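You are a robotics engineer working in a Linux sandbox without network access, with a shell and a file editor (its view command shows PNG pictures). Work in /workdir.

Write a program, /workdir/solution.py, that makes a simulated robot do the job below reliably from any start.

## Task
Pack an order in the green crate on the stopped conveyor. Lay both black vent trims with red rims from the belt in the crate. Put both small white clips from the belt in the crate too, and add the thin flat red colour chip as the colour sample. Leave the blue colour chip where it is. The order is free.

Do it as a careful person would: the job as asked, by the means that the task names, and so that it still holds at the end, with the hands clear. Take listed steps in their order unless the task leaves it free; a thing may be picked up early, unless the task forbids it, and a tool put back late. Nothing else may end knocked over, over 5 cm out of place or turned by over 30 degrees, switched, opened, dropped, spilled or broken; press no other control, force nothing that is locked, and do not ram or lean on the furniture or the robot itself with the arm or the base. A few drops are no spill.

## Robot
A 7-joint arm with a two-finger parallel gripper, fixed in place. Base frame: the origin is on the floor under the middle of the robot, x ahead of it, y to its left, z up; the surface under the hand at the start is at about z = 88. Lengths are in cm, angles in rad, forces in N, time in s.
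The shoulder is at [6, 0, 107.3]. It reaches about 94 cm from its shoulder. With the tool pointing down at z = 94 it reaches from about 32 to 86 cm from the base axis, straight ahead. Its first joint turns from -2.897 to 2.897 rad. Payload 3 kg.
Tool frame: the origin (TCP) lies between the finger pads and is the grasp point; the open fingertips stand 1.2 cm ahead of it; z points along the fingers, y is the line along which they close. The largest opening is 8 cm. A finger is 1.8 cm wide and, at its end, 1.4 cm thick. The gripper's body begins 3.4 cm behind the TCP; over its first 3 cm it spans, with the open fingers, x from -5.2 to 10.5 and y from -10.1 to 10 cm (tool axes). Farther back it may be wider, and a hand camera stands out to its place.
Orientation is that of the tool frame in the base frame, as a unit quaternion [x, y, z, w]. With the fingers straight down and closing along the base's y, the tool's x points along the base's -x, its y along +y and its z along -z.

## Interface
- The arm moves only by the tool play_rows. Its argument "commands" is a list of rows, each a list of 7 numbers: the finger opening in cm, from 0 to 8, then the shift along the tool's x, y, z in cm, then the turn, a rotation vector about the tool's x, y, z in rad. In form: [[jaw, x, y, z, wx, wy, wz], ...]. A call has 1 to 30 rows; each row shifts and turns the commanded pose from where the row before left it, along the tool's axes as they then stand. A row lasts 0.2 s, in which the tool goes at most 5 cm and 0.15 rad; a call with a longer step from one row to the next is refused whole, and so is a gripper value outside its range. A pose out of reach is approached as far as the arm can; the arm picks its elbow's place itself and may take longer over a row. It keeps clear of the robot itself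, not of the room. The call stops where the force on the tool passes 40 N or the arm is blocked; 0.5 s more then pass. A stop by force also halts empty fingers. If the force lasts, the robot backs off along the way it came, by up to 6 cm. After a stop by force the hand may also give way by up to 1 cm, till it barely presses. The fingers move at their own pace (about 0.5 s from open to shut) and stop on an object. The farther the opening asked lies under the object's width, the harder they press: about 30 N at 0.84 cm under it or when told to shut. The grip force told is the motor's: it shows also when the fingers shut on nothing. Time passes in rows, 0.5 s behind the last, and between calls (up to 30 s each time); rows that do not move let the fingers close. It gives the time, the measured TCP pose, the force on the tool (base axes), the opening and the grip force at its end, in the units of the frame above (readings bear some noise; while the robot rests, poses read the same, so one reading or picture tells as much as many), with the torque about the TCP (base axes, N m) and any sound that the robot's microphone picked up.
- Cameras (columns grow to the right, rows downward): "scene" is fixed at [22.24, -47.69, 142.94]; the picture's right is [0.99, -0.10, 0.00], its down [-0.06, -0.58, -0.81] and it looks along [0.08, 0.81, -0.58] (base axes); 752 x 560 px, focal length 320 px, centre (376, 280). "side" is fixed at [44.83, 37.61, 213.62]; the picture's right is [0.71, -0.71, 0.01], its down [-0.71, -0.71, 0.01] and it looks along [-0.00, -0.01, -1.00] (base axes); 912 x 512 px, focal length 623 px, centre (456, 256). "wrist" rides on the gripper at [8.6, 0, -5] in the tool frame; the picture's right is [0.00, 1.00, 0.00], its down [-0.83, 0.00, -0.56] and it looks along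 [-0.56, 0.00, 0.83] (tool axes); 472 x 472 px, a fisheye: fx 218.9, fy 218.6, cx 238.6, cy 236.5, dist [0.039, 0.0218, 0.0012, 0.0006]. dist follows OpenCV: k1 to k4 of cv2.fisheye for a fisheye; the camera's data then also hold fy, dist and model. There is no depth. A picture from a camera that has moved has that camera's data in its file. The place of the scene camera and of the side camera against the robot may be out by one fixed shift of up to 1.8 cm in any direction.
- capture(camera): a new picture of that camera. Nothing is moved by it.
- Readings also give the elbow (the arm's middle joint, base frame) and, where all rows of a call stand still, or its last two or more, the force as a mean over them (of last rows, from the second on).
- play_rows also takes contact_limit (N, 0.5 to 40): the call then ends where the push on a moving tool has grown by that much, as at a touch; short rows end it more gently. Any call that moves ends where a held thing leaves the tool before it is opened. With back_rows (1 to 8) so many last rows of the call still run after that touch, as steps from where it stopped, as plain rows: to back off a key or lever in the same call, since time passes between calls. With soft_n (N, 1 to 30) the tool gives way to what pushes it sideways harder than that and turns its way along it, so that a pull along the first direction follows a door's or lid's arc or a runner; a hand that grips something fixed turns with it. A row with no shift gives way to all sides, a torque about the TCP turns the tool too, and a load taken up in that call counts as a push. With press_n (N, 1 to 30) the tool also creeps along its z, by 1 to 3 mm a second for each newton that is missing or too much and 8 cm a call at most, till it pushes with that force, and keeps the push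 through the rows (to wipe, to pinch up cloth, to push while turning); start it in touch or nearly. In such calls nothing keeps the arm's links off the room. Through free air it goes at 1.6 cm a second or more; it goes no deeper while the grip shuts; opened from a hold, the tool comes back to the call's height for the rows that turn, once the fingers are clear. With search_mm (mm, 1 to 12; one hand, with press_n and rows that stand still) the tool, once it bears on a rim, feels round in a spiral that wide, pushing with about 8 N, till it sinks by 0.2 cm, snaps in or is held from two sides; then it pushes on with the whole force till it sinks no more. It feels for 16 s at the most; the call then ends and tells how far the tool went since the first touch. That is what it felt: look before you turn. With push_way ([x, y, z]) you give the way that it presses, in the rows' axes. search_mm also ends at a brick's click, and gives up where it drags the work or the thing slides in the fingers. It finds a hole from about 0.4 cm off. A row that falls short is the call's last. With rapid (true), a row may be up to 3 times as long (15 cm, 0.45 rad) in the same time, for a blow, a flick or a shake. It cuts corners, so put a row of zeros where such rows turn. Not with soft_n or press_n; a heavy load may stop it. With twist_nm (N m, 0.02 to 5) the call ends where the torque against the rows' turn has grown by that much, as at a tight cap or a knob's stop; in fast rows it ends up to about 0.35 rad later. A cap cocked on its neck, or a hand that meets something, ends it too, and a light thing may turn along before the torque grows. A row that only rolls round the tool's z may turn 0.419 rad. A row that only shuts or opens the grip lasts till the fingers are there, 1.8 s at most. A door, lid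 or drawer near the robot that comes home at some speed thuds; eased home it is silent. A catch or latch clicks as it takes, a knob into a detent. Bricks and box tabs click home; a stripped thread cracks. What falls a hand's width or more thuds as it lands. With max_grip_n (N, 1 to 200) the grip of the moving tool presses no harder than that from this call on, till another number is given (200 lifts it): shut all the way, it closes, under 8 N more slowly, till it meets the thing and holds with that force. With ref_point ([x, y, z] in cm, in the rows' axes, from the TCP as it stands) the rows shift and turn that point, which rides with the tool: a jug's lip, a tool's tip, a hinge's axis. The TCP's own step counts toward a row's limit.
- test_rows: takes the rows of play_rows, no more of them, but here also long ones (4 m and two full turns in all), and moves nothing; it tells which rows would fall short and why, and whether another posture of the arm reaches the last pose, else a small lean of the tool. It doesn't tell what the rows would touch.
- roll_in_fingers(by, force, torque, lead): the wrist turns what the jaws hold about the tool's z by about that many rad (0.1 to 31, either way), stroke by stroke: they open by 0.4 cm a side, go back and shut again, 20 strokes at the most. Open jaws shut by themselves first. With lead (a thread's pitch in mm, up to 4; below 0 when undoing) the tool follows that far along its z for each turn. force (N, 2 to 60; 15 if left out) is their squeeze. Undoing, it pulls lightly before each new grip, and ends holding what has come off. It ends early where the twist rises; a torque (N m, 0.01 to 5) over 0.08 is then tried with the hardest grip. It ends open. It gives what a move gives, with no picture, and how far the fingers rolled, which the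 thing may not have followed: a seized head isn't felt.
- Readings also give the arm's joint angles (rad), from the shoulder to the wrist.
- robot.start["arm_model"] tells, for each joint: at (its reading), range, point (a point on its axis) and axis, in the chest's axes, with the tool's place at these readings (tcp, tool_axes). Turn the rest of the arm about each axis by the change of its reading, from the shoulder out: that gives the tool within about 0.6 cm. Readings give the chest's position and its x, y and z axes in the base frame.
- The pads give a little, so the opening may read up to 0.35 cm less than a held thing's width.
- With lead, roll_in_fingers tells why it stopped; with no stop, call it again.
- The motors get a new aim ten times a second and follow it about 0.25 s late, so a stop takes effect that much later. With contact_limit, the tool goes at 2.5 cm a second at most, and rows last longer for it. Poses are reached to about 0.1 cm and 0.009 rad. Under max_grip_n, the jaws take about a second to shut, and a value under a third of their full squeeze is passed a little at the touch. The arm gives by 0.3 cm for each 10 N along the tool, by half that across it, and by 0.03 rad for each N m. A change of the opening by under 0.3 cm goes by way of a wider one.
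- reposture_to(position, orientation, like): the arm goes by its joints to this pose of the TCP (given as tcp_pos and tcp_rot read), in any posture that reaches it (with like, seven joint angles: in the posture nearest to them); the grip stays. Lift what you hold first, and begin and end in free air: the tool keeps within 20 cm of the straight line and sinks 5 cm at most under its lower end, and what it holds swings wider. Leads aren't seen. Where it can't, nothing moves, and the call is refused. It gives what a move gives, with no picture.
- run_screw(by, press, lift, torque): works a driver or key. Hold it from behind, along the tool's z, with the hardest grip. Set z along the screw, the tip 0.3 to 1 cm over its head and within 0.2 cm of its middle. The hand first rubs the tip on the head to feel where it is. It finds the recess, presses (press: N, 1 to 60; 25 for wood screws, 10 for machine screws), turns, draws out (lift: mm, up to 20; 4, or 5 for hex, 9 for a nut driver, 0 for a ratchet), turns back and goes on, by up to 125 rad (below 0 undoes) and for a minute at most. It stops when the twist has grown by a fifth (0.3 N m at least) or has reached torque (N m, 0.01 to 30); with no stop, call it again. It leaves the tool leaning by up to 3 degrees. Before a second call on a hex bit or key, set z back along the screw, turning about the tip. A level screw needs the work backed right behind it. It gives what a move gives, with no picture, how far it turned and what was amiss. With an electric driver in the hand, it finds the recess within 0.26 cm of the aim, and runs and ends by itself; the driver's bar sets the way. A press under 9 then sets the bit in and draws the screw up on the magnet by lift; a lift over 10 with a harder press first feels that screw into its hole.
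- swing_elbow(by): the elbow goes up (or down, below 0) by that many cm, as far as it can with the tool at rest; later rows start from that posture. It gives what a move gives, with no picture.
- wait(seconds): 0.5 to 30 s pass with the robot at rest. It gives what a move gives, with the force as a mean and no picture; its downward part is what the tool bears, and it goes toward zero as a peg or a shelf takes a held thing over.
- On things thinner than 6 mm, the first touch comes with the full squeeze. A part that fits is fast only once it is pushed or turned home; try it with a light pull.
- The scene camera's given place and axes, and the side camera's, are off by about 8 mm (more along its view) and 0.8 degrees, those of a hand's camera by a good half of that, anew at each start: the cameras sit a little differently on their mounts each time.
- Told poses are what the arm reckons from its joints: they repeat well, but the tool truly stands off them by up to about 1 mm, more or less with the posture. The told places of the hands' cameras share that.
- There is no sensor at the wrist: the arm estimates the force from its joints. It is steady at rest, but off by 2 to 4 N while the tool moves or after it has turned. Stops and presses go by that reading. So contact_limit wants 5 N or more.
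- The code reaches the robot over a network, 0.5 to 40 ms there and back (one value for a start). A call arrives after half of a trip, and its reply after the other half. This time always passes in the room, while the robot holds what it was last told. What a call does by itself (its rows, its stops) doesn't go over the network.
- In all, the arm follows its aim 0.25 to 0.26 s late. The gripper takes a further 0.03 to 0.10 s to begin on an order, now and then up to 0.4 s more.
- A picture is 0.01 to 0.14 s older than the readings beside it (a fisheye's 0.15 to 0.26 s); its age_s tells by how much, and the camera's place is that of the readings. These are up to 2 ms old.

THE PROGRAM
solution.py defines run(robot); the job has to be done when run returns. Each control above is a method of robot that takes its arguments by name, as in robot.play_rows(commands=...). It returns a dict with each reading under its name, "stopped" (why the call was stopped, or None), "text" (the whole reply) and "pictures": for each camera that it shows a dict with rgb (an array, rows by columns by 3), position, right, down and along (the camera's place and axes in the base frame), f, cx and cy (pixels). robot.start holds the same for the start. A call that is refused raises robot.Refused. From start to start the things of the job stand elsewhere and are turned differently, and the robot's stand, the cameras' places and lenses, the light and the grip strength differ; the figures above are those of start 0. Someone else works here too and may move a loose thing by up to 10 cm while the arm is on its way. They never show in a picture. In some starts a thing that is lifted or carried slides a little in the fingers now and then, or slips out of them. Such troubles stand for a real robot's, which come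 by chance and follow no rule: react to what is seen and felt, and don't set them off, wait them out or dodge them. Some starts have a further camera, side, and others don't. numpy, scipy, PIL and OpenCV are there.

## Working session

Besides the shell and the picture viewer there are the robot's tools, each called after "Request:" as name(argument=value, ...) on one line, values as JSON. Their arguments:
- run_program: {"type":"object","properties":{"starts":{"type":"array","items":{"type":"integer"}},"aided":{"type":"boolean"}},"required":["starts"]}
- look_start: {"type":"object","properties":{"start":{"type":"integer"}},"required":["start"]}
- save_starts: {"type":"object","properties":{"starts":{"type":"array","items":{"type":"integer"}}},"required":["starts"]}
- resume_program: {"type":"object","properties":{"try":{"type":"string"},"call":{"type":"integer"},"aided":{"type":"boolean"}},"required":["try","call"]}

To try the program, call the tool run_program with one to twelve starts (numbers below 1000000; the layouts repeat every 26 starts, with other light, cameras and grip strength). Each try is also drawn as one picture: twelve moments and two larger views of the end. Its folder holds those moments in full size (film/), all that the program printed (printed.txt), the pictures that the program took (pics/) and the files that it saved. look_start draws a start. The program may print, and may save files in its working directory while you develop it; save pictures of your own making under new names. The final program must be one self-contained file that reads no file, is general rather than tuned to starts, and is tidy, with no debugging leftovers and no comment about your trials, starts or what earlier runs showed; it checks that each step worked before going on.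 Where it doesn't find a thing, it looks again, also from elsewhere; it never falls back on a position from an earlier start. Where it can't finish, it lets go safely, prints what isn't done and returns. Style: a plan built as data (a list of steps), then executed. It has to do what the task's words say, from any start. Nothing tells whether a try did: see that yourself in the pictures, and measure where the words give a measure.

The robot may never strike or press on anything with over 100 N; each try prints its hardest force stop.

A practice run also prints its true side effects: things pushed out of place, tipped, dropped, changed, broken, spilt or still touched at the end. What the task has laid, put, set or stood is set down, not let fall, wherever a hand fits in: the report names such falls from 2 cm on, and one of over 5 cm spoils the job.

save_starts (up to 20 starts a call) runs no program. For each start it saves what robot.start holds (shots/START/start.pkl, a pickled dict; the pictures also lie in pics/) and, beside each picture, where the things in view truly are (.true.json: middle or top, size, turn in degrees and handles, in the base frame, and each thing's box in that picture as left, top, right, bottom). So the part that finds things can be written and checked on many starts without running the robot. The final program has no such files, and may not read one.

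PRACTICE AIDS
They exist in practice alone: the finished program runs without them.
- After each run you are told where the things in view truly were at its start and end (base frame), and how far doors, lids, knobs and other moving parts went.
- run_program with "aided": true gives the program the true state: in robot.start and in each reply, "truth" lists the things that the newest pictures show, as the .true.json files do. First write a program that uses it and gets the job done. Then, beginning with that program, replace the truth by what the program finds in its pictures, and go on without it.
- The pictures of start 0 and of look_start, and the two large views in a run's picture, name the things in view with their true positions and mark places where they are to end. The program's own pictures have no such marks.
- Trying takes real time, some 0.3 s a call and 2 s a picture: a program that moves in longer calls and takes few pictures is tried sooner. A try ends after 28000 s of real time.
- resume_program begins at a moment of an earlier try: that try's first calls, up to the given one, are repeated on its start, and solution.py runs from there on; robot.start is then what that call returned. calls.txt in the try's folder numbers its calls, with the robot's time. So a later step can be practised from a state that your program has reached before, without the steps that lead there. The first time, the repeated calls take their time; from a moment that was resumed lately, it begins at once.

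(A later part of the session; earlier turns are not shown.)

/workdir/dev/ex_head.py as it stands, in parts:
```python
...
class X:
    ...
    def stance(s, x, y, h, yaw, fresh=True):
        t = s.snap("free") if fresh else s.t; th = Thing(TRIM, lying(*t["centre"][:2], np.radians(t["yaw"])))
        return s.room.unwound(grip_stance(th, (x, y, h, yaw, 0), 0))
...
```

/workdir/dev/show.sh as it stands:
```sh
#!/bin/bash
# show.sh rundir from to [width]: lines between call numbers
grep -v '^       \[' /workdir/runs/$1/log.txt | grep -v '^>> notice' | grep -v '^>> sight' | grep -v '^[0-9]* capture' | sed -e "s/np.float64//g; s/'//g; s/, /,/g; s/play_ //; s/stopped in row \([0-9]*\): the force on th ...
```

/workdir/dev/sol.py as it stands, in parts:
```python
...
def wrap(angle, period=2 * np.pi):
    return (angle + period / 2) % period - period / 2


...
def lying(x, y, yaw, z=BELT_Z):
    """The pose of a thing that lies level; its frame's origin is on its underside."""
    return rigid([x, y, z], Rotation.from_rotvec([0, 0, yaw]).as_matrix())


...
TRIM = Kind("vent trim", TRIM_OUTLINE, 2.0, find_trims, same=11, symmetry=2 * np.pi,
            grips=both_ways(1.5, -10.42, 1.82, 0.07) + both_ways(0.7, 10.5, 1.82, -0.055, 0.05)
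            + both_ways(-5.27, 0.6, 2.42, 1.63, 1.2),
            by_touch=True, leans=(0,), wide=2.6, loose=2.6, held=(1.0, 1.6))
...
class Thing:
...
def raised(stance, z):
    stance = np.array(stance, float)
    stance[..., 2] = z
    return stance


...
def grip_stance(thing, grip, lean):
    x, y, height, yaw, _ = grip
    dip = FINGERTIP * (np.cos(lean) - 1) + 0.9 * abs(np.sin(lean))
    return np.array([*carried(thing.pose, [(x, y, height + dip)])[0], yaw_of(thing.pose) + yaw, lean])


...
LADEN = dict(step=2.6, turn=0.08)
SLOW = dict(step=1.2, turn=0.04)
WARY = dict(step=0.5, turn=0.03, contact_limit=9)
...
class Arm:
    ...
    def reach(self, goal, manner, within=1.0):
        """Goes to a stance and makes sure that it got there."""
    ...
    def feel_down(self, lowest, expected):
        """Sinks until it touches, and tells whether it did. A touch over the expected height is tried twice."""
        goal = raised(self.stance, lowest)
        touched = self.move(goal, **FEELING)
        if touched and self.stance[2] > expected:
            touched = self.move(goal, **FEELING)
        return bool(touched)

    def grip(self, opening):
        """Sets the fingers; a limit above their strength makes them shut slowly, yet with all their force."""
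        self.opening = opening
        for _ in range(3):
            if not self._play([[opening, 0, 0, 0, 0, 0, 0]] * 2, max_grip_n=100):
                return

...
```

Request:
resume_program(try="018_start163", call=69, aided=true)

```text
start 163: the program ran to its end; ended at 233 s after 27 calls; force stops 1, the hardest at 40 N; side effects: chip red was dropped, not set down; red colour chip was let fall 11 cm into its place; picture: runs/025_start163/film.png
truly, at the start (base frame, cm): white trim clip middle [31.0, 41.0, 89.1], turned 138.0 degrees; green crate middle [77.5, 7.2, 94.0], turned 69.0 degrees; white trim clip middle [24.7, 73.7, 89.1], turned -30.0 degrees; red colour chip middle [38.3, 48.6, 88.1], turned 129.0 degrees; red-rimmed vent trim middle [27.8, 58.3, 89.0], turned -48.0 degrees; good crate top [77.5, 7.2, 88.4], turned 69.0 degrees; red-rimmed vent trim middle [48.2, 35.2, 89.0], turned -45.0 degrees
truly, at the end (base frame, cm): white trim clip middle [31.0, 41.0, 89.1], turned 138.0 degrees; green crate middle [77.5, 7.2, 94.0], turned 69.0 degrees; white trim clip middle [24.7, 73.7, 89.1], turned -30.0 degrees; red colour chip middle [76.5, 7.4, 91.8], turned 69.0 degrees; red-rimmed vent trim middle [76.3, 4.7, 91.4], turned 159.0 degrees; good crate top [77.5, 7.2, 88.4], turned 69.0 degrees; red-rimmed vent trim middle [76.4, 3.8, 89.4], turned 159.0 degrees
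truly, parts that move: conveyor speed dial turns from 0 (shut) to 270 (open) degrees: 135 at the start, 135 to 135 on the way, 135 at the end; conveyor ramp dial turns from 0 (shut) to 270 (open) degrees: 100 at the start, 100 to 100 on the way, 100 at the end; conveyor power switch turns from -12 (shut) to 12 (open) degrees: -12 at the start, -12 to -12 on the way, -12 at the end
[76.0, 4.9, 92.2] 69.0 14
True [75.97  4.93 93.25  2.78 -0.  ]
0.0
True [49.96 33.05 89.24  2.78  0.  ] 0.0
[76.6, 7.4, 91.8]
True [76.02  4.8  93.63  2.78 -0.  ] 0.0
[76.5, 7.4, 91.8]
```

```bash
cd /workdir/dev
./show.sh 018_start163 24 38 110; cat > x_relay.py <<'E'

def run(robot):
    np.set_printoptions(precision=2,suppress=True)
    arm=Arm(robot); home=arm.stance.copy()
    def truth(name):
        T=[t for t in robot.capture(camera="wrist")["truth"] if name in t["name"] and "centre" in t]
        return min(T,key=lambda t:np.linalg.norm(t["centre"][:2]-arm.stance[:2]))
    def take(z):
        t=truth("vent"); print(t["centre"],t["yaw"],t["tilt"])
        th=Thing(TRIM,lying(*t["centre"][:2],np.radians(t["yaw"]),z))
        S=[grip_stance(th,g,0) for g in TRIM.grips[:4]]
        for s in S: s[3]=arm.stance[3]+wrap(s[3]-arm.stance[3])
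        s=min(S,key=arm.error); arm.grip(2.6)
        arm.reach(raised(s,106),SLOW); arm.reach(raised(s,s[2]+.6),WARY,0.2); print(arm.feel_down(s[2]-.4,s[2]+.15),arm.stance)
        arm.grip(0); print(arm.gap); arm.reach(raised(s,106),SLOW); return s
    def put(s):
        arm.reach(raised(s,106),LADEN); arm.reach(raised(s,s[2]+1.6),WARY); print(arm.feel_down(s[2]-1,s[2]+.6),arm.stance,arm.gap); arm.grip(2.6); arm.reach(raised(s,106),SLOW)
    arm.reach(raised(home,100),WARY); arm.grip(2.6); robot.wait(seconds=1); arm.reach(home,SLOW)
    s=take(88.4)
    put(np.array([*BACK,89.85,s[3],0])); take(88.0); put(s); print(truth("vent")["centre"])
E
```

```text
24 21  t58 [41.74,26.83,106.0] F [-5.9,0.3,-7.6] gap 2.55 0.0   
   things [(vent ,48.02,35.43,-45.4),(vent ,27.58,58.34,-48.7),(red c,38.23,48.62,129.7),(blue ,15.99,74.51,13
26 1  t60 [41.74,27.03,105.96] F [-6.9,-1.2,-7.9] gap 2.55 0.2   
27 8  t62 [41.62,27.11,92.82] F [-9.3,-0.5,-7.6] gap 2.55 0.1   
28 5 9 t64 [41.66,27.05,90.4] F [1.9,-0.8,1.6] gap 2.55 0.1   
29 7 5.5 t65 [41.72,27.08,89.84] F [-1.7,1.1,-0.2] gap 2.55 0.1 TOUCH6
30 2  t66 [41.7,27.07,89.85] F [-1.9,0.5,-0.5] gap 1.29 29.1   
31 16  t70 [41.75,26.98,105.88] F [-0.4,2.2,-5.0] gap 1.29 28.4   
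>> sag cpu21
   -> 0.06
>> lay m1.50 [79.06 13.84 90.22  2.84  0.  ]
33 20  t75 [60.41,20.32,105.93] F [2.3,1.6,-1.3] gap 1.29 29.1   
34 20  t80 [79.09,13.81,105.88] F [8.8,1.6,4.1] gap 1.29 28.9   
>> set_down 1.6
35 15 9 t83 [79.14,13.85,98.86] F [0.0,0.8,-1.4] gap 1.29 28.9   
36 15 9 t86 [79.06,13.81,91.81] F [-0.9,0.0,-4.5] gap 1.29 28.9   
37 24 5.5 t90 [79.04,13.79,90.28] F [-1.2,-0.3,-3.4] gap 1.29 29.3 TOUCH15
38 2  t91 [79.0,13.84,90.28] F [-0.3,-0.1,0.0] gap 2.58 0.0   
>> look_at_crate cpu21
```

```bash
cd /workdir/dev; sed -i 's/\*BACK/55,41/' x_relay.py; cat sol.py x_relay.py > ../solution.py
```

```text
(no output)
```

Request:
resume_program(try="018_start163", call=34, aided=true)

```text
start 163: the program ran to its end; ended at 158 s after 33 calls; force stops 0; side effects: trim was dropped, not set down; red-rimmed vent trim was let fall 15 cm into its place; picture: runs/026_start163/film.png
truly, at the start (base frame, cm): white trim clip middle [31.0, 41.0, 89.1], turned 138.0 degrees; green crate middle [77.5, 7.2, 94.0], turned 69.0 degrees; white trim clip middle [24.7, 73.7, 89.1], turned -30.0 degrees; red colour chip middle [38.3, 48.6, 88.1], turned 129.0 degrees; red-rimmed vent trim middle [27.8, 58.3, 89.0], turned -48.0 degrees; good crate top [77.5, 7.2, 88.4], turned 69.0 degrees; red-rimmed vent trim middle [48.2, 35.2, 89.0], turned -45.0 degrees
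truly, at the end (base frame, cm): white trim clip middle [31.0, 41.0, 89.1], turned 138.0 degrees; green crate middle [77.5, 7.2, 94.0], turned 69.0 degrees; white trim clip middle [24.7, 73.7, 89.1], turned -30.0 degrees; red colour chip middle [38.3, 48.6, 88.1], turned 129.0 degrees; red-rimmed vent trim middle [27.8, 58.3, 89.0], turned -48.0 degrees; good crate top [77.5, 7.2, 88.4], turned 69.0 degrees; red-rimmed vent trim middle [76.5, 3.8, 89.4], turned 158.0 degrees
truly, parts that move: conveyor speed dial turns from 0 (shut) to 270 (open) degrees: 135 at the start, 135 to 135 on the way, 135 at the end; conveyor ramp dial turns from 0 (shut) to 270 (open) degrees: 100 at the start, 100 to 100 on the way, 100 at the end
[76.4, 3.8, 89.4] 158.0 0
True [78.91 14.01 90.22  2.83  0.  ]
1.29
True [55.09 41.04 89.85  2.82 -0.  ] 1.29
[52.4, 30.9, 89.0] 158.0 0
True [54.95 41.15 89.81  2.82  0.  ]
1.29
True [78.92 14.03 90.28  2.82  0.  ] 1.29
[76.5, 3.8, 89.4]
```

```bash
cd /workdir/dev; ls -la; cat mk.sh; wc -l p*.py dbg.py
```

```text
total 19104
drwxr-xr-x 3 agent agent     4096 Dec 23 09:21 .
drwxr-xr-x 7 agent agent     4096 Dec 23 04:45 ..
-rw-r--r-- 1 agent agent 19200608 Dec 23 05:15 acc.pkl
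drwxr-xr-x 2 agent agent     4096 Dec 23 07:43 bak
-rw-r--r-- 1 agent agent     1707 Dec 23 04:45 base.py
-rw-r--r-- 1 agent agent     2773 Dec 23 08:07 cal.pkl
-rw-r--r-- 1 agent agent     2773 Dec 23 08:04 cal_old.pkl
-rw-r--r-- 1 agent agent     3003 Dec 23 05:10 cam.py
-rw-r--r-- 1 agent agent     3552 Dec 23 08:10 dbg.py
-rw-r--r-- 1 agent agent    10187 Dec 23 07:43 e1.py
-rw-r--r-- 1 agent agent     1058 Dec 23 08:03 e2.py
-rw-r--r-- 1 agent agent      285 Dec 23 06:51 ed.py
-rw-r--r-- 1 agent agent     1808 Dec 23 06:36 ex_head.py
-rw-r--r-- 1 agent agent    27319 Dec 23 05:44 lay.pkl
-rw-r--r-- 1 agent agent      658 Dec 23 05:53 lays.py
-rw-r--r-- 1 agent agent      624 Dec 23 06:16 ld.py
-rwxr-xr-x 1 agent agent      264 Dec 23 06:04 mk.sh
-rw-r--r-- 1 agent agent     3614 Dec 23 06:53 p1_head.py
-rw-r--r-- 1 agent agent    10954 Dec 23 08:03 p2_view.py
-rw-r--r-- 1 agent agent     9217 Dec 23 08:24 p3_find.py
-rw-r--r-- 1 agent agent    11208 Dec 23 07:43 p4_room.py
-rw-r--r-- 1 agent agent    11679 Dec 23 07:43 p5_plan.py
-rw-r--r-- 1 agent agent     4449 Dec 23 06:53 p6_arm.py
-rw-r--r-- 1 agent agent    20021 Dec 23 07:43 p7_job.py
-rwxr-xr-x 1 agent agent      542 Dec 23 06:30 show.sh
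-rw-r--r-- 1 agent agent    71142 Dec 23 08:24 sol.py
-rw-r--r-- 1 agent agent     1511 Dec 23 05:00 t_belt.py
-rw-r--r-- 1 agent agent     1026 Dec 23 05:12 t_cal.py
-rw-r--r-- 1 agent agent      983 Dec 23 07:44 t_chip.py
-rw-r--r-- 1 agent agent      828 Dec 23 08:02 t_chip2.py
-rw-r--r-- 1 agent agent     2140 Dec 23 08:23 t_clip.py
-rw-r--r-- 1 agent agent      671 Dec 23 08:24 t_clip2.py
-rw-r--r-- 1 agent agent      905 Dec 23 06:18 t_cr2.py
-rw-r--r-- 1 agent agent      918 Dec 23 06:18 t_cr3.py
-rw-r--r-- 1 agent agent      905 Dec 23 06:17 t_crate.py
-rw-r--r-- 1 agent agent     1037 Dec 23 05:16 t_find.py
-rw-r--r-- 1 agent agent      953 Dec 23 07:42 t_fp.py
-rw-r--r-- 1 agent agent      653 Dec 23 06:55 t_h.py
-rw-r--r-- 1 agent agent      816 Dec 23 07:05 t_hand.py
-rw-r--r-- 1 agent agent      790 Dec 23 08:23 t_in.py
-rw-r--r-- 1 agent agent     1193 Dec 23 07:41 t_l8.py
-rw-r--r-- 1 agent agent     1351 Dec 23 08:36 t_land.py
-rw-r--r-- 1 agent agent      961 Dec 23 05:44 t_lay.py
-rw-r--r-- 1 agent agent     2035 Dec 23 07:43 t_plan.py
-rw-r--r-- 1 agent agent     1098 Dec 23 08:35 t_slip.py
-rw-r--r-- 1 agent agent     1218 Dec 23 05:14 t_trim.py
-rw-r--r-- 1 agent agent     1348 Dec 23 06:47 t_trim2.py
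-rw-r--r-- 1 agent agent      363 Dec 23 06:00 t_v.py
-rw-r--r-- 1 agent agent      689 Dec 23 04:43 tab.py
-rw-r--r-- 1 agent agent     1236 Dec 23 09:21 x_relay.py
#!/bin/bash
# mk.sh: sol.py ; mk.sh dbg: solution.py with logging ; mk.sh final: clean solution.py
cd /workdir/dev; cat p[0-9]*_*.py > sol.py
[ "$1" = dbg ] && cat sol.py dbg.py > ../solution.py
[ "$1" = final ] && cp sol.py ../solution.py
python3 -c "import sol"
   98 p1_head.py
  216 p2_view.py
  179 p3_find.py
  232 p4_room.py
  217 p5_plan.py
   95 p6_arm.py
  410 p7_job.py
   53 dbg.py
 1500 total
```

```bash
cd /workdir/dev; cat p1_head.py p2_view.py
```

```text
"""Packs two vent trims, two clips and the red colour chip into the green crate.

Lengths are in cm and angles in rad, in the robot's base frame unless said otherwise.
"""
from contextlib import suppress
from dataclasses import dataclass, field, replace
from functools import partial
from itertools import product

import cv2
import numpy as np
from scipy.optimize import least_squares
from scipy.spatial.transform import Rotation

# ---------------------------------------------------------------- shapes of the things
BELT_Z = 88.0
BELT_HALF = 19.25                       # half the width between the two bright rails
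CHIP_HALF = np.array([2.75, 4.25])
CLIP_RADIUS = 1.1
FINGERTIP = 1.2                         # ahead of the tool's origin

# A trim in its own frame: the middle line of its red rim, and its outline with the tabs.
RIM_LINE = np.array([(5.0, 9.96), (-3.1, 10.4), (-3.85, 10.0), (-4.15, 8.85), (-5.27, 3.5), (-5.35, 1.9),
                     (-5.08, -2.3), (-4.4, -4.6), (-1.55, -10.2), (-0.96, -10.6), (7.04, -10.0)])
RIM_Z = 1.45
TRIM_OUTLINE = np.array([(6.6, 12.9), (-4.0, 12.9), (-8.3, 6.6), (-8.3, -2.4), (-1.9, -13), (8.3, -13), (8.3, -9.5)])

# The crate's outside as (height, half length, half width, corner radius), and its inside.
CRATE_SLICES = ((0.0, 18.7, 13.7, 1.5), (10.4, 19.8, 14.8, 2.2), (11.9, 19.8, 14.8, 2.2))
CRATE_HALF = np.array([20.0, 15.0])
CRATE_INNER = np.array([18.25, 13.25])
CRATE_HEIGHT, CRATE_FLOOR = 12.0, 0.4

# The guide rods that reach across the belt from posts at its near side.
ROD_Z, ROD_RADIUS, POST_TOP = 109.4, 0.9, 118.5
ROD_FROM, ROD_SLEEVE, ROD_TO = -23.5, -6.0, 13.5


def turn2(angle):
    c, s = np.cos(angle), np.sin(angle)
    return np.array([[c, -s], [s, c]])


def heading(angle):
    return np.stack([np.cos(angle), np.sin(angle)], -1)


def wrap(angle, period=2 * np.pi):
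    return (angle + period / 2) % period - period / 2


def at_height(xy, z):
    xy = np.asarray(xy, float)
    return np.concatenate([xy, np.broadcast_to(np.asarray(z, float)[..., None], xy.shape[:-1] + (1,))], -1)


def unit(vectors):
    return vectors / np.linalg.norm(vectors, axis=-1, keepdims=True)


def square_to(vectors, axis):
    """The direction of the part of the vectors that is square to the axis."""
    return unit(vectors - np.sum(vectors * axis, -1, keepdims=True) * axis)


def box_distance(points, half):
    """Signed distance from points to a box about the origin."""
    d = np.abs(points) - half
    return np.linalg.norm(np.maximum(d, 0), axis=-1) + np.minimum(d.max(-1), 0)


def along_line(corners, step):
    """Evenly spread points on a polyline."""
    lengths = np.append(0, np.cumsum(np.linalg.norm(np.diff(corners, axis=0), axis=1)))
    spots = np.linspace(0, lengths[-1], int(np.ceil(lengths[-1] / step)) + 1)
    return np.stack([np.interp(spots, lengths, column) for column in np.transpose(corners)], -1)


def rigid(place, axes):
    """A pose (or many) as a 4 x 4 matrix."""
    pose = np.zeros(np.broadcast_shapes(np.shape(place)[:-1], np.shape(axes)[:-2]) + (4, 4))
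    pose[..., :3, :3], pose[..., :3, 3], pose[..., 3, 3] = axes, place, 1
    return pose


def lying(x, y, yaw, z=BELT_Z):
    """The pose of a thing that lies level; its frame's origin is on its underside."""
    return rigid([x, y, z], Rotation.from_rotvec([0, 0, yaw]).as_matrix())


def carried(pose, points):
    """Points given in a pose's frame, in the base frame."""
    return np.asarray(points, float) @ np.swapaxes(pose[..., :3, :3], -1, -2) + pose[..., None, :3, 3]


def yaw_of(pose):
    return np.arctan2(pose[..., 1, 0], pose[..., 0, 0])


# ---------------------------------------------------------------- pictures
class View:
    """A picture with its camera. mount is a correction (shift, turn) in the camera's axes."""

    def __init__(self, picture, mount=np.zeros(6)):
        self.rgb = np.asarray(picture["rgb"], np.float32)
        self.told_place = np.array(picture["position"], float)
        axes = np.array([picture["right"], picture["down"], picture["along"]], float).T
        self.told_axes = Rotation.from_matrix(axes).as_matrix()
        self.focal = np.array([picture["f"], picture.get("fy", picture["f"])])
        self.centre = np.array([picture["cx"], picture["cy"]])
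        self.fisheye = np.array(picture["dist"], float) if picture.get("model") == "fisheye" else None
        self.remount(mount)
        self.lit, self.usable = self._masks()

    def remount(self, mount):
        self.place = self.told_place + self.told_axes @ mount[:3]
        self.axes = self.told_axes @ Rotation.from_rotvec(mount[3:]).as_matrix()

    def _masks(self):
        """The pixels within the border and the lens's rim, and of those the ones clear of the fingers."""
        height, width = self.rgb.shape[:2]
        v, u = np.mgrid[:height, :width]
        lit = (u > 1) & (v > 1) & (u < width - 2) & (v < height - 2)
        if self.fisheye is None:
            return lit, lit
        x, y = (u - self.centre[0]) / self.focal[0], (v - self.centre[1]) / self.focal[1]
        lit &= (np.hypot(x, y) < 1.17) & (y < 0.62)
        return lit, lit & (y < np.where(np.abs(x) < 0.24, 0.5, 0.21))

    def _bend(self, angle):
        return angle * (1 + sum(k * angle ** (2 * i + 2) for i, k in enumerate(self.fisheye)))

    def pixels(self, points):
        local = (np.asarray(points, float) - self.place) @ self.axes
        if self.fisheye is None:
            flat = local[..., :2] / np.maximum(local[..., 2:], 1e-3)
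        else:
            off = np.linalg.norm(local[..., :2], axis=-1, keepdims=True) + 1e-9
            flat = local[..., :2] / off * self._bend(np.arctan2(off, local[..., 2:]))
        return np.clip(flat * self.focal + self.centre, -1e4, 1e4)

    def rays(self, pixels):
        flat = (np.asarray(pixels, float) - self.centre) / self.focal
        off = np.linalg.norm(flat, axis=-1, keepdims=True) + 1e-9
        if self.fisheye is None:
            angle = np.arctan(off)
        else:
            table = np.linspace(0, 1.6, 800)
            angle = np.interp(off, self._bend(table), table)
        return np.concatenate([flat / off * np.sin(angle), np.cos(angle)], -1) @ self.axes.T

    def on_plane(self, pixels, z):
        """Where the pixels' rays meet the level plane at height z."""
        rays = self.rays(pixels)
        fall = np.minimum(rays[..., 2:], -1e-3)
        return self.place[:2] + rays[..., :2] * (z - self.place[2]) / fall

    def sample(self, image, points, mask=None):
        """The image's values where the points are seen, and whether they are in view."""
        where = self.pixels(points).astype(np.float32)
        grid = where.reshape(-1, where.shape[-2], 2)
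        values = cv2.remap(image, grid, None, cv2.INTER_LINEAR)
        mask = self.usable if mask is None else mask
        seen = cv2.remap(mask.astype(np.uint8), grid, None, cv2.INTER_NEAREST) > 0
        return values.reshape(where.shape[:-1] + image.shape[2:]), seen.reshape(where.shape[:-1])

    def excess(self, channel):
        """By how many grey levels a colour channel stands above both others."""
        return self.rgb[..., channel] - np.delete(self.rgb, channel, -1).max(-1)

    def purity(self, channel):
        """The same as a share of the channel's own value, hence nearly free of the light."""
        smooth = cv2.GaussianBlur(self.rgb, (0, 0), 0.8)
        return (smooth[..., channel] - np.delete(smooth, channel, -1).max(-1)) / (smooth[..., channel] + 10)


RED, GREEN, BLUE = range(3)


def disc(width):
    return cv2.getStructuringElement(cv2.MORPH_ELLIPSE, (width, width))


def blobs(mask, least):
    """The connected parts of a mask, each as an array of (column, row) pixels."""
    count, labels, stats, _ = cv2.connectedComponentsWithStats(mask.astype(np.uint8))
    return [np.argwhere(labels == i)[:, ::-1] for i in range(1, count) if stats[i, cv2.CC_STAT_AREA] >= least]


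@dataclass
class Belt:
    """The belt's middle line: it lies this far from the base, in the direction of facing."""
    facing: float
    distance: float

    def local(self, xy):
        """(across, along) the belt; across counts away from the robot, along to its left."""
        return np.asarray(xy)[..., :2] @ turn2(self.facing) - [self.distance, 0]

    def world(self, across, along):
        return np.stack(np.broadcast_arrays(across + self.distance, along), -1) @ turn2(self.facing).T

    def holds(self, xy, margin=0.0):
        across, along = np.moveaxis(self.local(xy), -1, 0)
        return (np.abs(across) < BELT_HALF - margin) & (np.abs(along) < 115)


def find_belt(views, facings, step):
    """The dark band between two bright rails that fits the views best, and how well it does."""
    images = [cv2.GaussianBlur(np.log(v.rgb.min(-1) + 12), (0, 0), 0.7) for v in views]
    out, along = np.arange(10, 115, step), np.arange(-70, 71, 2.0)
    width, reach = round(2 * BELT_HALF / step), round(0.75 / step + 0.01)
    best = (None, 0.0)
    for facing in facings:
        points = at_height(Belt(facing, 0).world(out[:, None], along), BELT_Z)
        score = 0
        for view, image in zip(views, images):
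            values, seen = view.sample(image, points)
            rise = np.clip(np.roll(values, -reach, 0) - np.roll(values, reach, 0), -0.8, 0.8)
            rise = (rise * (np.roll(seen, -reach, 0) & np.roll(seen, reach, 0))).mean(1)
            score = score + np.maximum(-rise[:-width], 0) + np.maximum(rise[width:], 0)
        score = np.convolve(score, np.ones(2 * reach - 1) / (2 * reach - 1), "same") / len(views)
        if score.max() > best[1]:
            best = (Belt(facing, out[score.argmax()] + BELT_HALF), score.max())
    return best


def belt_map(view, image, belt, z, cell):
    """The image laid out flat over the belt at height z: values, what is seen, and the grid."""
    reach = 20 + 0.8 * (view.place[2] - z)
    grid = belt.world(np.arange(-28, 28, cell)[:, None], belt.local(view.place)[1] + np.arange(-reach, reach, cell))
    return *view.sample(image, at_height(grid, z)), grid


def chip_patches(view, colour, belt, z):
    """Middle, yaw and half size of each patch of that colour and of about a chip's size; a trim's rim is too thin."""
    cell = 0.2
    excess, seen, grid = belt_map(view, view.excess(colour) * (view.purity(colour) > 0.22), belt, z, cell)
    strong = excess > np.maximum(0.45 * cv2.dilate(excess, disc(11)), 25)
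    solid = cv2.morphologyEx((strong & seen).astype(np.uint8), cv2.MORPH_OPEN, disc(19))
    for columns, rows in map(np.transpose, blobs(solid, 30 / cell ** 2)):
        middle, size, angle = cv2.minAreaRect(grid[rows, columns].astype(np.float32))
        half, filled = np.sort(size) / 2, len(rows) * cell ** 2 / np.prod(size)
        if belt.holds(middle) and filled > 0.85 and np.all(np.abs(half - CHIP_HALF) < [0.6, 1.3]):
            yield np.array(middle), np.radians(angle) + (np.pi / 2 if size[0] > size[1] else 0), half


def chip_outlines(view, colour, belt, z=BELT_Z + 0.15):
    """The four corners, in pixels, of each chip of that colour that shows all its edges."""
    fits = [fit_rectangle(view, view.excess(colour), *patch, z) for patch in chip_patches(view, colour, belt, z)]
    return [view.pixels(at_height(corners, z)) for corners in fits if corners is not None]


def fit_rectangle(view, image, middle, yaw, half, z):
    """Corners of a chip from straight lines through its four edges, or None if it isn't one."""
    across, along, lines = np.linspace(-1.1, 1.1, 45), np.linspace(-0.8, 0.8, 17), []
    for side in range(4):
        out, sideways = heading(yaw + side * np.pi / 2), heading(yaw + (side + 1) * np.pi / 2)
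        spots = along * half[1 - side % 2]
        points = middle + (half[side % 2] + across[:, None]) * out + spots[:, None, None] * sideways
        values, seen = view.sample(image, at_height(points, z))
        inside, outside = values[:, :6].mean(1), values[:, -6:].mean(1)
        good = seen.all(1) & (inside - outside > max(20, 0.5 * np.max(inside - outside)))
        if good.sum() < 8:
            return None
        share = (values[good] - outside[good, None]) / (inside - outside)[good, None]
        edge = half[side % 2] + across[0] + (np.clip(2 * share - 0.5, 0, 1).sum(1) - 0.5) * (across[1] - across[0])
        slope, offset = np.polyfit(spots[good], edge, 1)
        if np.std(edge - offset - slope * spots[good]) > 0.12:
            return None
        lines.append((out - slope * sideways, offset))
    corners = middle + np.array([np.linalg.solve([a[0], b[0]], [a[1], b[1]])
                                 for a, b in zip(lines, lines[1:] + lines[:1])])
    sides = np.linalg.norm(corners - np.roll(corners, 1, 0), axis=1)
    return corners if np.abs(sides - 2 * CHIP_HALF[[1, 0, 1, 0]]).max() < 0.9 else None


def chip_pose(corners):
    """Middle and yaw (of the short sides) of a chip with these corners."""
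    long_way = corners[0] - corners[3] + corners[1] - corners[2]
    return np.append(corners.mean(0), np.arctan2(long_way[1], long_way[0]) - np.pi / 2)


def fit_mount(views, belt):
    """The hand camera's mount under which each chip stays put from view to view, and the misfit."""
    sightings = [(view, colour, outline) for view in views for colour in (RED, BLUE)
                 for outline in chip_outlines(view, colour, belt)]
    if len(sightings) < 5:
        return None, np.inf

    def poses(mount):
        for view in views:
            view.remount(mount)
        return np.array([chip_pose(view.on_plane(outline, BELT_Z + 0.15)) for view, _, outline in sightings])

    start, places, which = poses(np.zeros(6)), [], []
    for (_, colour, _), pose in zip(sightings, start):
        near = [i for i, (c, p) in enumerate(places) if c == colour and np.linalg.norm(p[:2] - pose[:2]) < 3]
        which.append(near[0] if near else len(places))
        places += [] if near else [(colour, pose)]
    ranges = np.array([np.sum((at_height(p[:2], BELT_Z) - v.place) ** 2) / (v.place[2] - BELT_Z)
                       for (v, _, _), p in zip(sightings, start)])
    noise = (0.03 + 0.001 * ranges)[:, None] * [1, 1, 0.2]

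    def misfit(x):
        miss = poses(x[:6]) - x[6:].reshape(-1, 3)[which]
        miss[:, 2] = wrap(miss[:, 2], np.pi)
        return np.append(miss / noise, x[:6] / [0.4, 0.4, 0.8, 0.008, 0.008, 0.008])

    x = np.append(np.zeros(6), [p for _, p in places])
    for loss in ("soft_l1", "cauchy"):
        x = least_squares(misfit, x, loss=loss, f_scale=2.0, x_scale="jac").x
    return x[:6], np.median(np.abs(misfit(x)[:-6]))
```

```bash
cd /workdir/dev; cat p3_find.py
```

```text
RIM_POINTS = along_line(RIM_LINE, 0.7)[1:-1]
RIM_NORMALS = unit(np.gradient(RIM_POINTS, axis=0) @ turn2(np.pi / 2))


def find_chips(colour, view, belt, z=BELT_Z):
    """The poses of the chips of that colour that lie at about that height: by their edges, or else roughly."""
    found = []
    for middle, yaw, half in chip_patches(view, colour, belt, z + 0.15):
        corners = fit_rectangle(view, view.excess(colour), middle, yaw, half, z + 0.15)
        if corners is not None:
            found.append(lying(*chip_pose(corners), z))
        elif np.all(half > CHIP_HALF - 0.3):
            found.append(lying(*middle, yaw, z))
    return found


def find_clips(view, belt, z=BELT_Z):
    """The poses of the clips: light, compact spots of the right size on a darker ground."""
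    cell = 0.15
    light, seen, grid = belt_map(view, 75 * np.log(view.rgb.min(-1) / 10 + 1), belt, z + 0.4, cell)
    light = cv2.GaussianBlur(light, (0, 0), 0.8)
    rise = (light - cv2.medianBlur(light.astype(np.uint8), 45)) / 75
    rise[~belt.holds(grid, 0.7)] = 0
    peak = cv2.dilate(rise, np.ones((17, 17), np.uint8))
    spots = cv2.morphologyEx((rise > np.maximum(0.4 * peak, 0.1)).astype(np.uint8), cv2.MORPH_CLOSE, np.ones((3, 3)))
    whole, found = cv2.erode(seen.astype(np.uint8), np.ones((9, 9), np.uint8)), []
    for columns, rows in map(np.transpose, blobs(spots, 1.3 / cell ** 2)):
        hull = cv2.convexHull(grid[rows, columns].astype(np.float32))
        (narrow, wide), moments = np.sort(cv2.minAreaRect(hull)[1]), cv2.moments(hull)
        if not 1.45 < narrow < 2.7:
            continue
        middle = np.array([moments["m10"], moments["m01"]]) / moments["m00"]
        slant = np.linalg.norm(middle - view.place[:2]) / (view.place[2] - z)
        fits = 1.8 < wide < 3.0 + 1.2 * slant and len(rows) * cell ** 2 > 0.62 * moments["m00"]
        if fits and slant < 1.2 and whole[rows, columns].all() and is_white_spot(view, middle, z + 0.4):
            found.append(lying(*middle, 0, z))
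    return found


def is_white_spot(view, middle, z):
    rings = middle + np.array([0.7, 2.0])[:, None, None] * heading(np.arange(24) * np.pi / 12)
    inner, outer = view.sample(view.rgb, at_height(rings, z))[0]
    colour, ground = np.percentile(inner, 70, axis=0), np.percentile(outer.min(-1), 60)
    return colour.min() > max(75, 0.68 * colour.max(), ground + 36)


def find_trims(view, belt, z=BELT_Z):
    """The poses of the trims that lie face up at about that height."""
    cell, size = 0.5, 28
    red, seen, grid = belt_map(view, np.clip(view.purity(RED) * 4 - 0.8, 0, 1), belt, z + RIM_Z, cell)
    red = cv2.GaussianBlur(red * (seen & belt.holds(grid, -5)), (0, 0), 0.7)
    yaws, scores = np.radians(np.arange(0, 360, 5)), []
    for yaw in yaws:
        kernel = np.zeros((2 * size + 1,) * 2, np.float32)
        for offset, weight in ((0, 1), (1.8, -0.5), (-1.8, -0.5)):
            cells = np.round((RIM_POINTS + offset * RIM_NORMALS) @ turn2(yaw - belt.facing).T / cell).astype(int)
            np.add.at(kernel, tuple(cells.T + size), weight / len(RIM_POINTS))
        scores.append(cv2.filter2D(red, -1, kernel, borderType=cv2.BORDER_CONSTANT))
    best, which, found = np.max(scores, 0), np.argmax(scores, 0), []
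    while best.max() > 0.3:
        at = np.unravel_index(best.argmax(), best.shape)
        pose, share = fit_trim(view, lying(*grid[at], yaws[which[at]], z))
        if share > 0.65:
            found.append(pose)
        best[np.linalg.norm(grid - grid[at], axis=-1) < (11 if share > 0.65 else 4)] = 0
    return found


def fit_trim(view, pose, leeway=(5, 0.03, 0.002)):
    """Draws a trim's pose onto the red rim in the view; also gives the share of the rim that fits.

    leeway tells how far its place, its height and its tilt may be from those of the given pose.
    """
    image = cv2.GaussianBlur(view.excess(RED), (0, 0), 0.6) / (view.rgb[..., RED] + 40)
    rim, middle = at_height(RIM_POINTS, RIM_Z), np.array([0, 0, RIM_Z])

    def moved(x):
        axes = Rotation.from_rotvec(x[3:]).as_matrix()
        return pose @ rigid(x[:3] + middle - axes @ middle, axes)

    def misfit(x):
        miss = np.sum((carried(moved(x), rim[index]) - spots) * normals[index], 1)
        return np.append(miss / 0.12, x / np.take([*leeway, leeway[0] / 10], [0, 0, 1, 2, 2, 3]))

    x = np.zeros(6)
    for reach in (2.4, 1.6, 1.4):
        across, points = np.linspace(-reach, reach, 41), carried(moved(x), rim)
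        normals = unit(np.cross(np.gradient(points, axis=0), points - view.place))
        values, seen = view.sample(image, points[:, None] + across[:, None] * normals[:, None], view.lit)
        offsets = {}
        for i, row in enumerate(values):
            band = np.flatnonzero(row > 0.45 * row.max())
            whole = row.max() > 0.2 and 0 < band[0] and band[-1] < len(row) - 1
            if whole and seen[i, band[0] - 1:band[-1] + 2].all() and 0.5 < np.ptp(across[band]) < 2.0:
                offsets[i] = across[band[[0, -1]]].mean()
        if len(offsets) < 10:
            return pose, 0.0
        index = list(offsets)
        spots = points[index] + np.array(list(offsets.values()))[:, None] * normals[index]
        x = least_squares(misfit, x, loss="soft_l1", x_scale="jac").x
    return moved(x), np.sum(np.abs(misfit(x)[:-6]) < 2.5) / len(rim)


def crate_border(view):
    """Rays along the border of what is crate green in the view; the rim is paler than the walls."""
    purity = view.purity(GREEN) * view.usable
    walls = cv2.morphologyEx((purity > 0.22).astype(np.uint8), cv2.MORPH_OPEN, np.ones((3, 3), np.uint8))
    green = cv2.dilate(walls, disc(13)) * (purity > 0.12)
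    inner = cv2.erode(view.usable.astype(np.uint8), np.ones((7, 7), np.uint8))
    contours = [c[:, 0] for c in cv2.findContours(green, cv2.RETR_EXTERNAL, cv2.CHAIN_APPROX_NONE)[0]
                if cv2.contourArea(c) > 300]
    border = np.concatenate(contours + [np.zeros((0, 2), int)])[::3]
    rays = view.rays(border[inner[border[:, 1], border[:, 0]] > 0])
    return rays[rays[:, 2] < -0.35]


def fit_crate(views, belt, guess=None):
    """The crate's pose from its outline in the views, and how many of its sides bear that out."""
    borders = [crate_border(view) for view in views]
    eyes = np.concatenate([np.tile(view.place, (len(rays), 1)) for view, rays in zip(views, borders)])
    rays = np.concatenate(borders)
    hits = np.array([eyes[:, :2] + rays[:, :2] * (BELT_Z + z - eyes[:, 2:]) / rays[:, 2:] for z, *_ in CRATE_SLICES])
    hits = hits[:, belt.holds(hits[-1], -10)]
    if hits.shape[1] < 40:
        return None, 0
    halves, radii = np.array(CRATE_SLICES)[:, None, 1:3], np.array(CRATE_SLICES)[:, 3:]

    def misfit(x):
        return (box_distance((hits - x[:2]) @ turn2(x[2]), halves - radii[..., None]) - radii).min(0)

    def settle(x):
        for scale in (3.0, 0.8, 0.25):
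            fit = least_squares(misfit, x, loss="cauchy", f_scale=scale, x_scale=[1, 1, 0.05], max_nfev=25)
            x = fit.x
        return fit.cost, x

    starts = [np.append(np.median(hits[-1], 0), yaw) for yaw in np.arange(8) * np.pi / 8]
    starts += [] if guess is None else [np.append(guess[:2, 3], yaw_of(guess))]
    x = min(map(settle, starts), key=lambda fit: fit[0])[1]
    local = ((hits[-1] - x[:2]) @ turn2(x[2]))[np.abs(misfit(x)) < 0.5]
    sides = sum(np.sum((sign * local[:, axis] > CRATE_HALF[axis] - 6) &
                       (np.abs(local[:, 1 - axis]) < CRATE_HALF[1 - axis] - 5)) >= 6
                for axis in (0, 1) for sign in (-1, 1))
    return lying(*x), sides


def rod_evidence(views, belt, along):
    """For each place along the belt, how clearly a rod's dark sleeve crosses over it there."""
    grid = belt.world(np.arange(ROD_SLEEVE + 1.5, ROD_TO - 1.5, 0.5)[:, None], along)
    cell, total, weight = along[1] - along[0], 0, 0.5
    for view in views:
        shade, seen = view.sample(np.log(view.rgb.max(-1) + 10), at_height(grid, ROD_Z))
        slant = np.linalg.norm(at_height(grid, ROD_Z)[0] - view.place, axis=-1) / (view.place[2] - ROD_Z)
        half = np.round(ROD_RADIUS * np.hypot(1, (along - belt.local(view.place)[1]) / (view.place[2] - ROD_Z))
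                        / cell).astype(int)
        at = np.arange(len(along))

        def beside(image, cells):
            return image[:, np.clip(at + cells, 0, len(along) - 1)]

        edge = round(0.45 / cell)
        steps = [beside(shade, side * (half + edge)) - beside(shade, side * (half - edge)) for side in (-1, 1)]
        good = beside(seen, half + edge) & beside(seen, -half - edge) & (slant < 3)
        total = total + (np.clip(np.minimum(*steps), -0.2, 0.6) * good).mean(0)
        weight = weight + good.mean(0)
    return total / weight


def find_rods(views, belt):
    """The places along the belt at which rods cross it."""
    along = np.arange(-110, 110, 0.15)
    evidence, found = np.convolve(rod_evidence(views, belt, along), np.ones(5) / 5, "same"), []
    while evidence.max() > 0.12:
        near = np.abs(along - along[evidence.argmax()]) < 6
        found.append(np.average(along[near], weights=np.maximum(evidence[near] - 0.7 * evidence.max(), 0)))
        evidence[near] = 0
    return found
```

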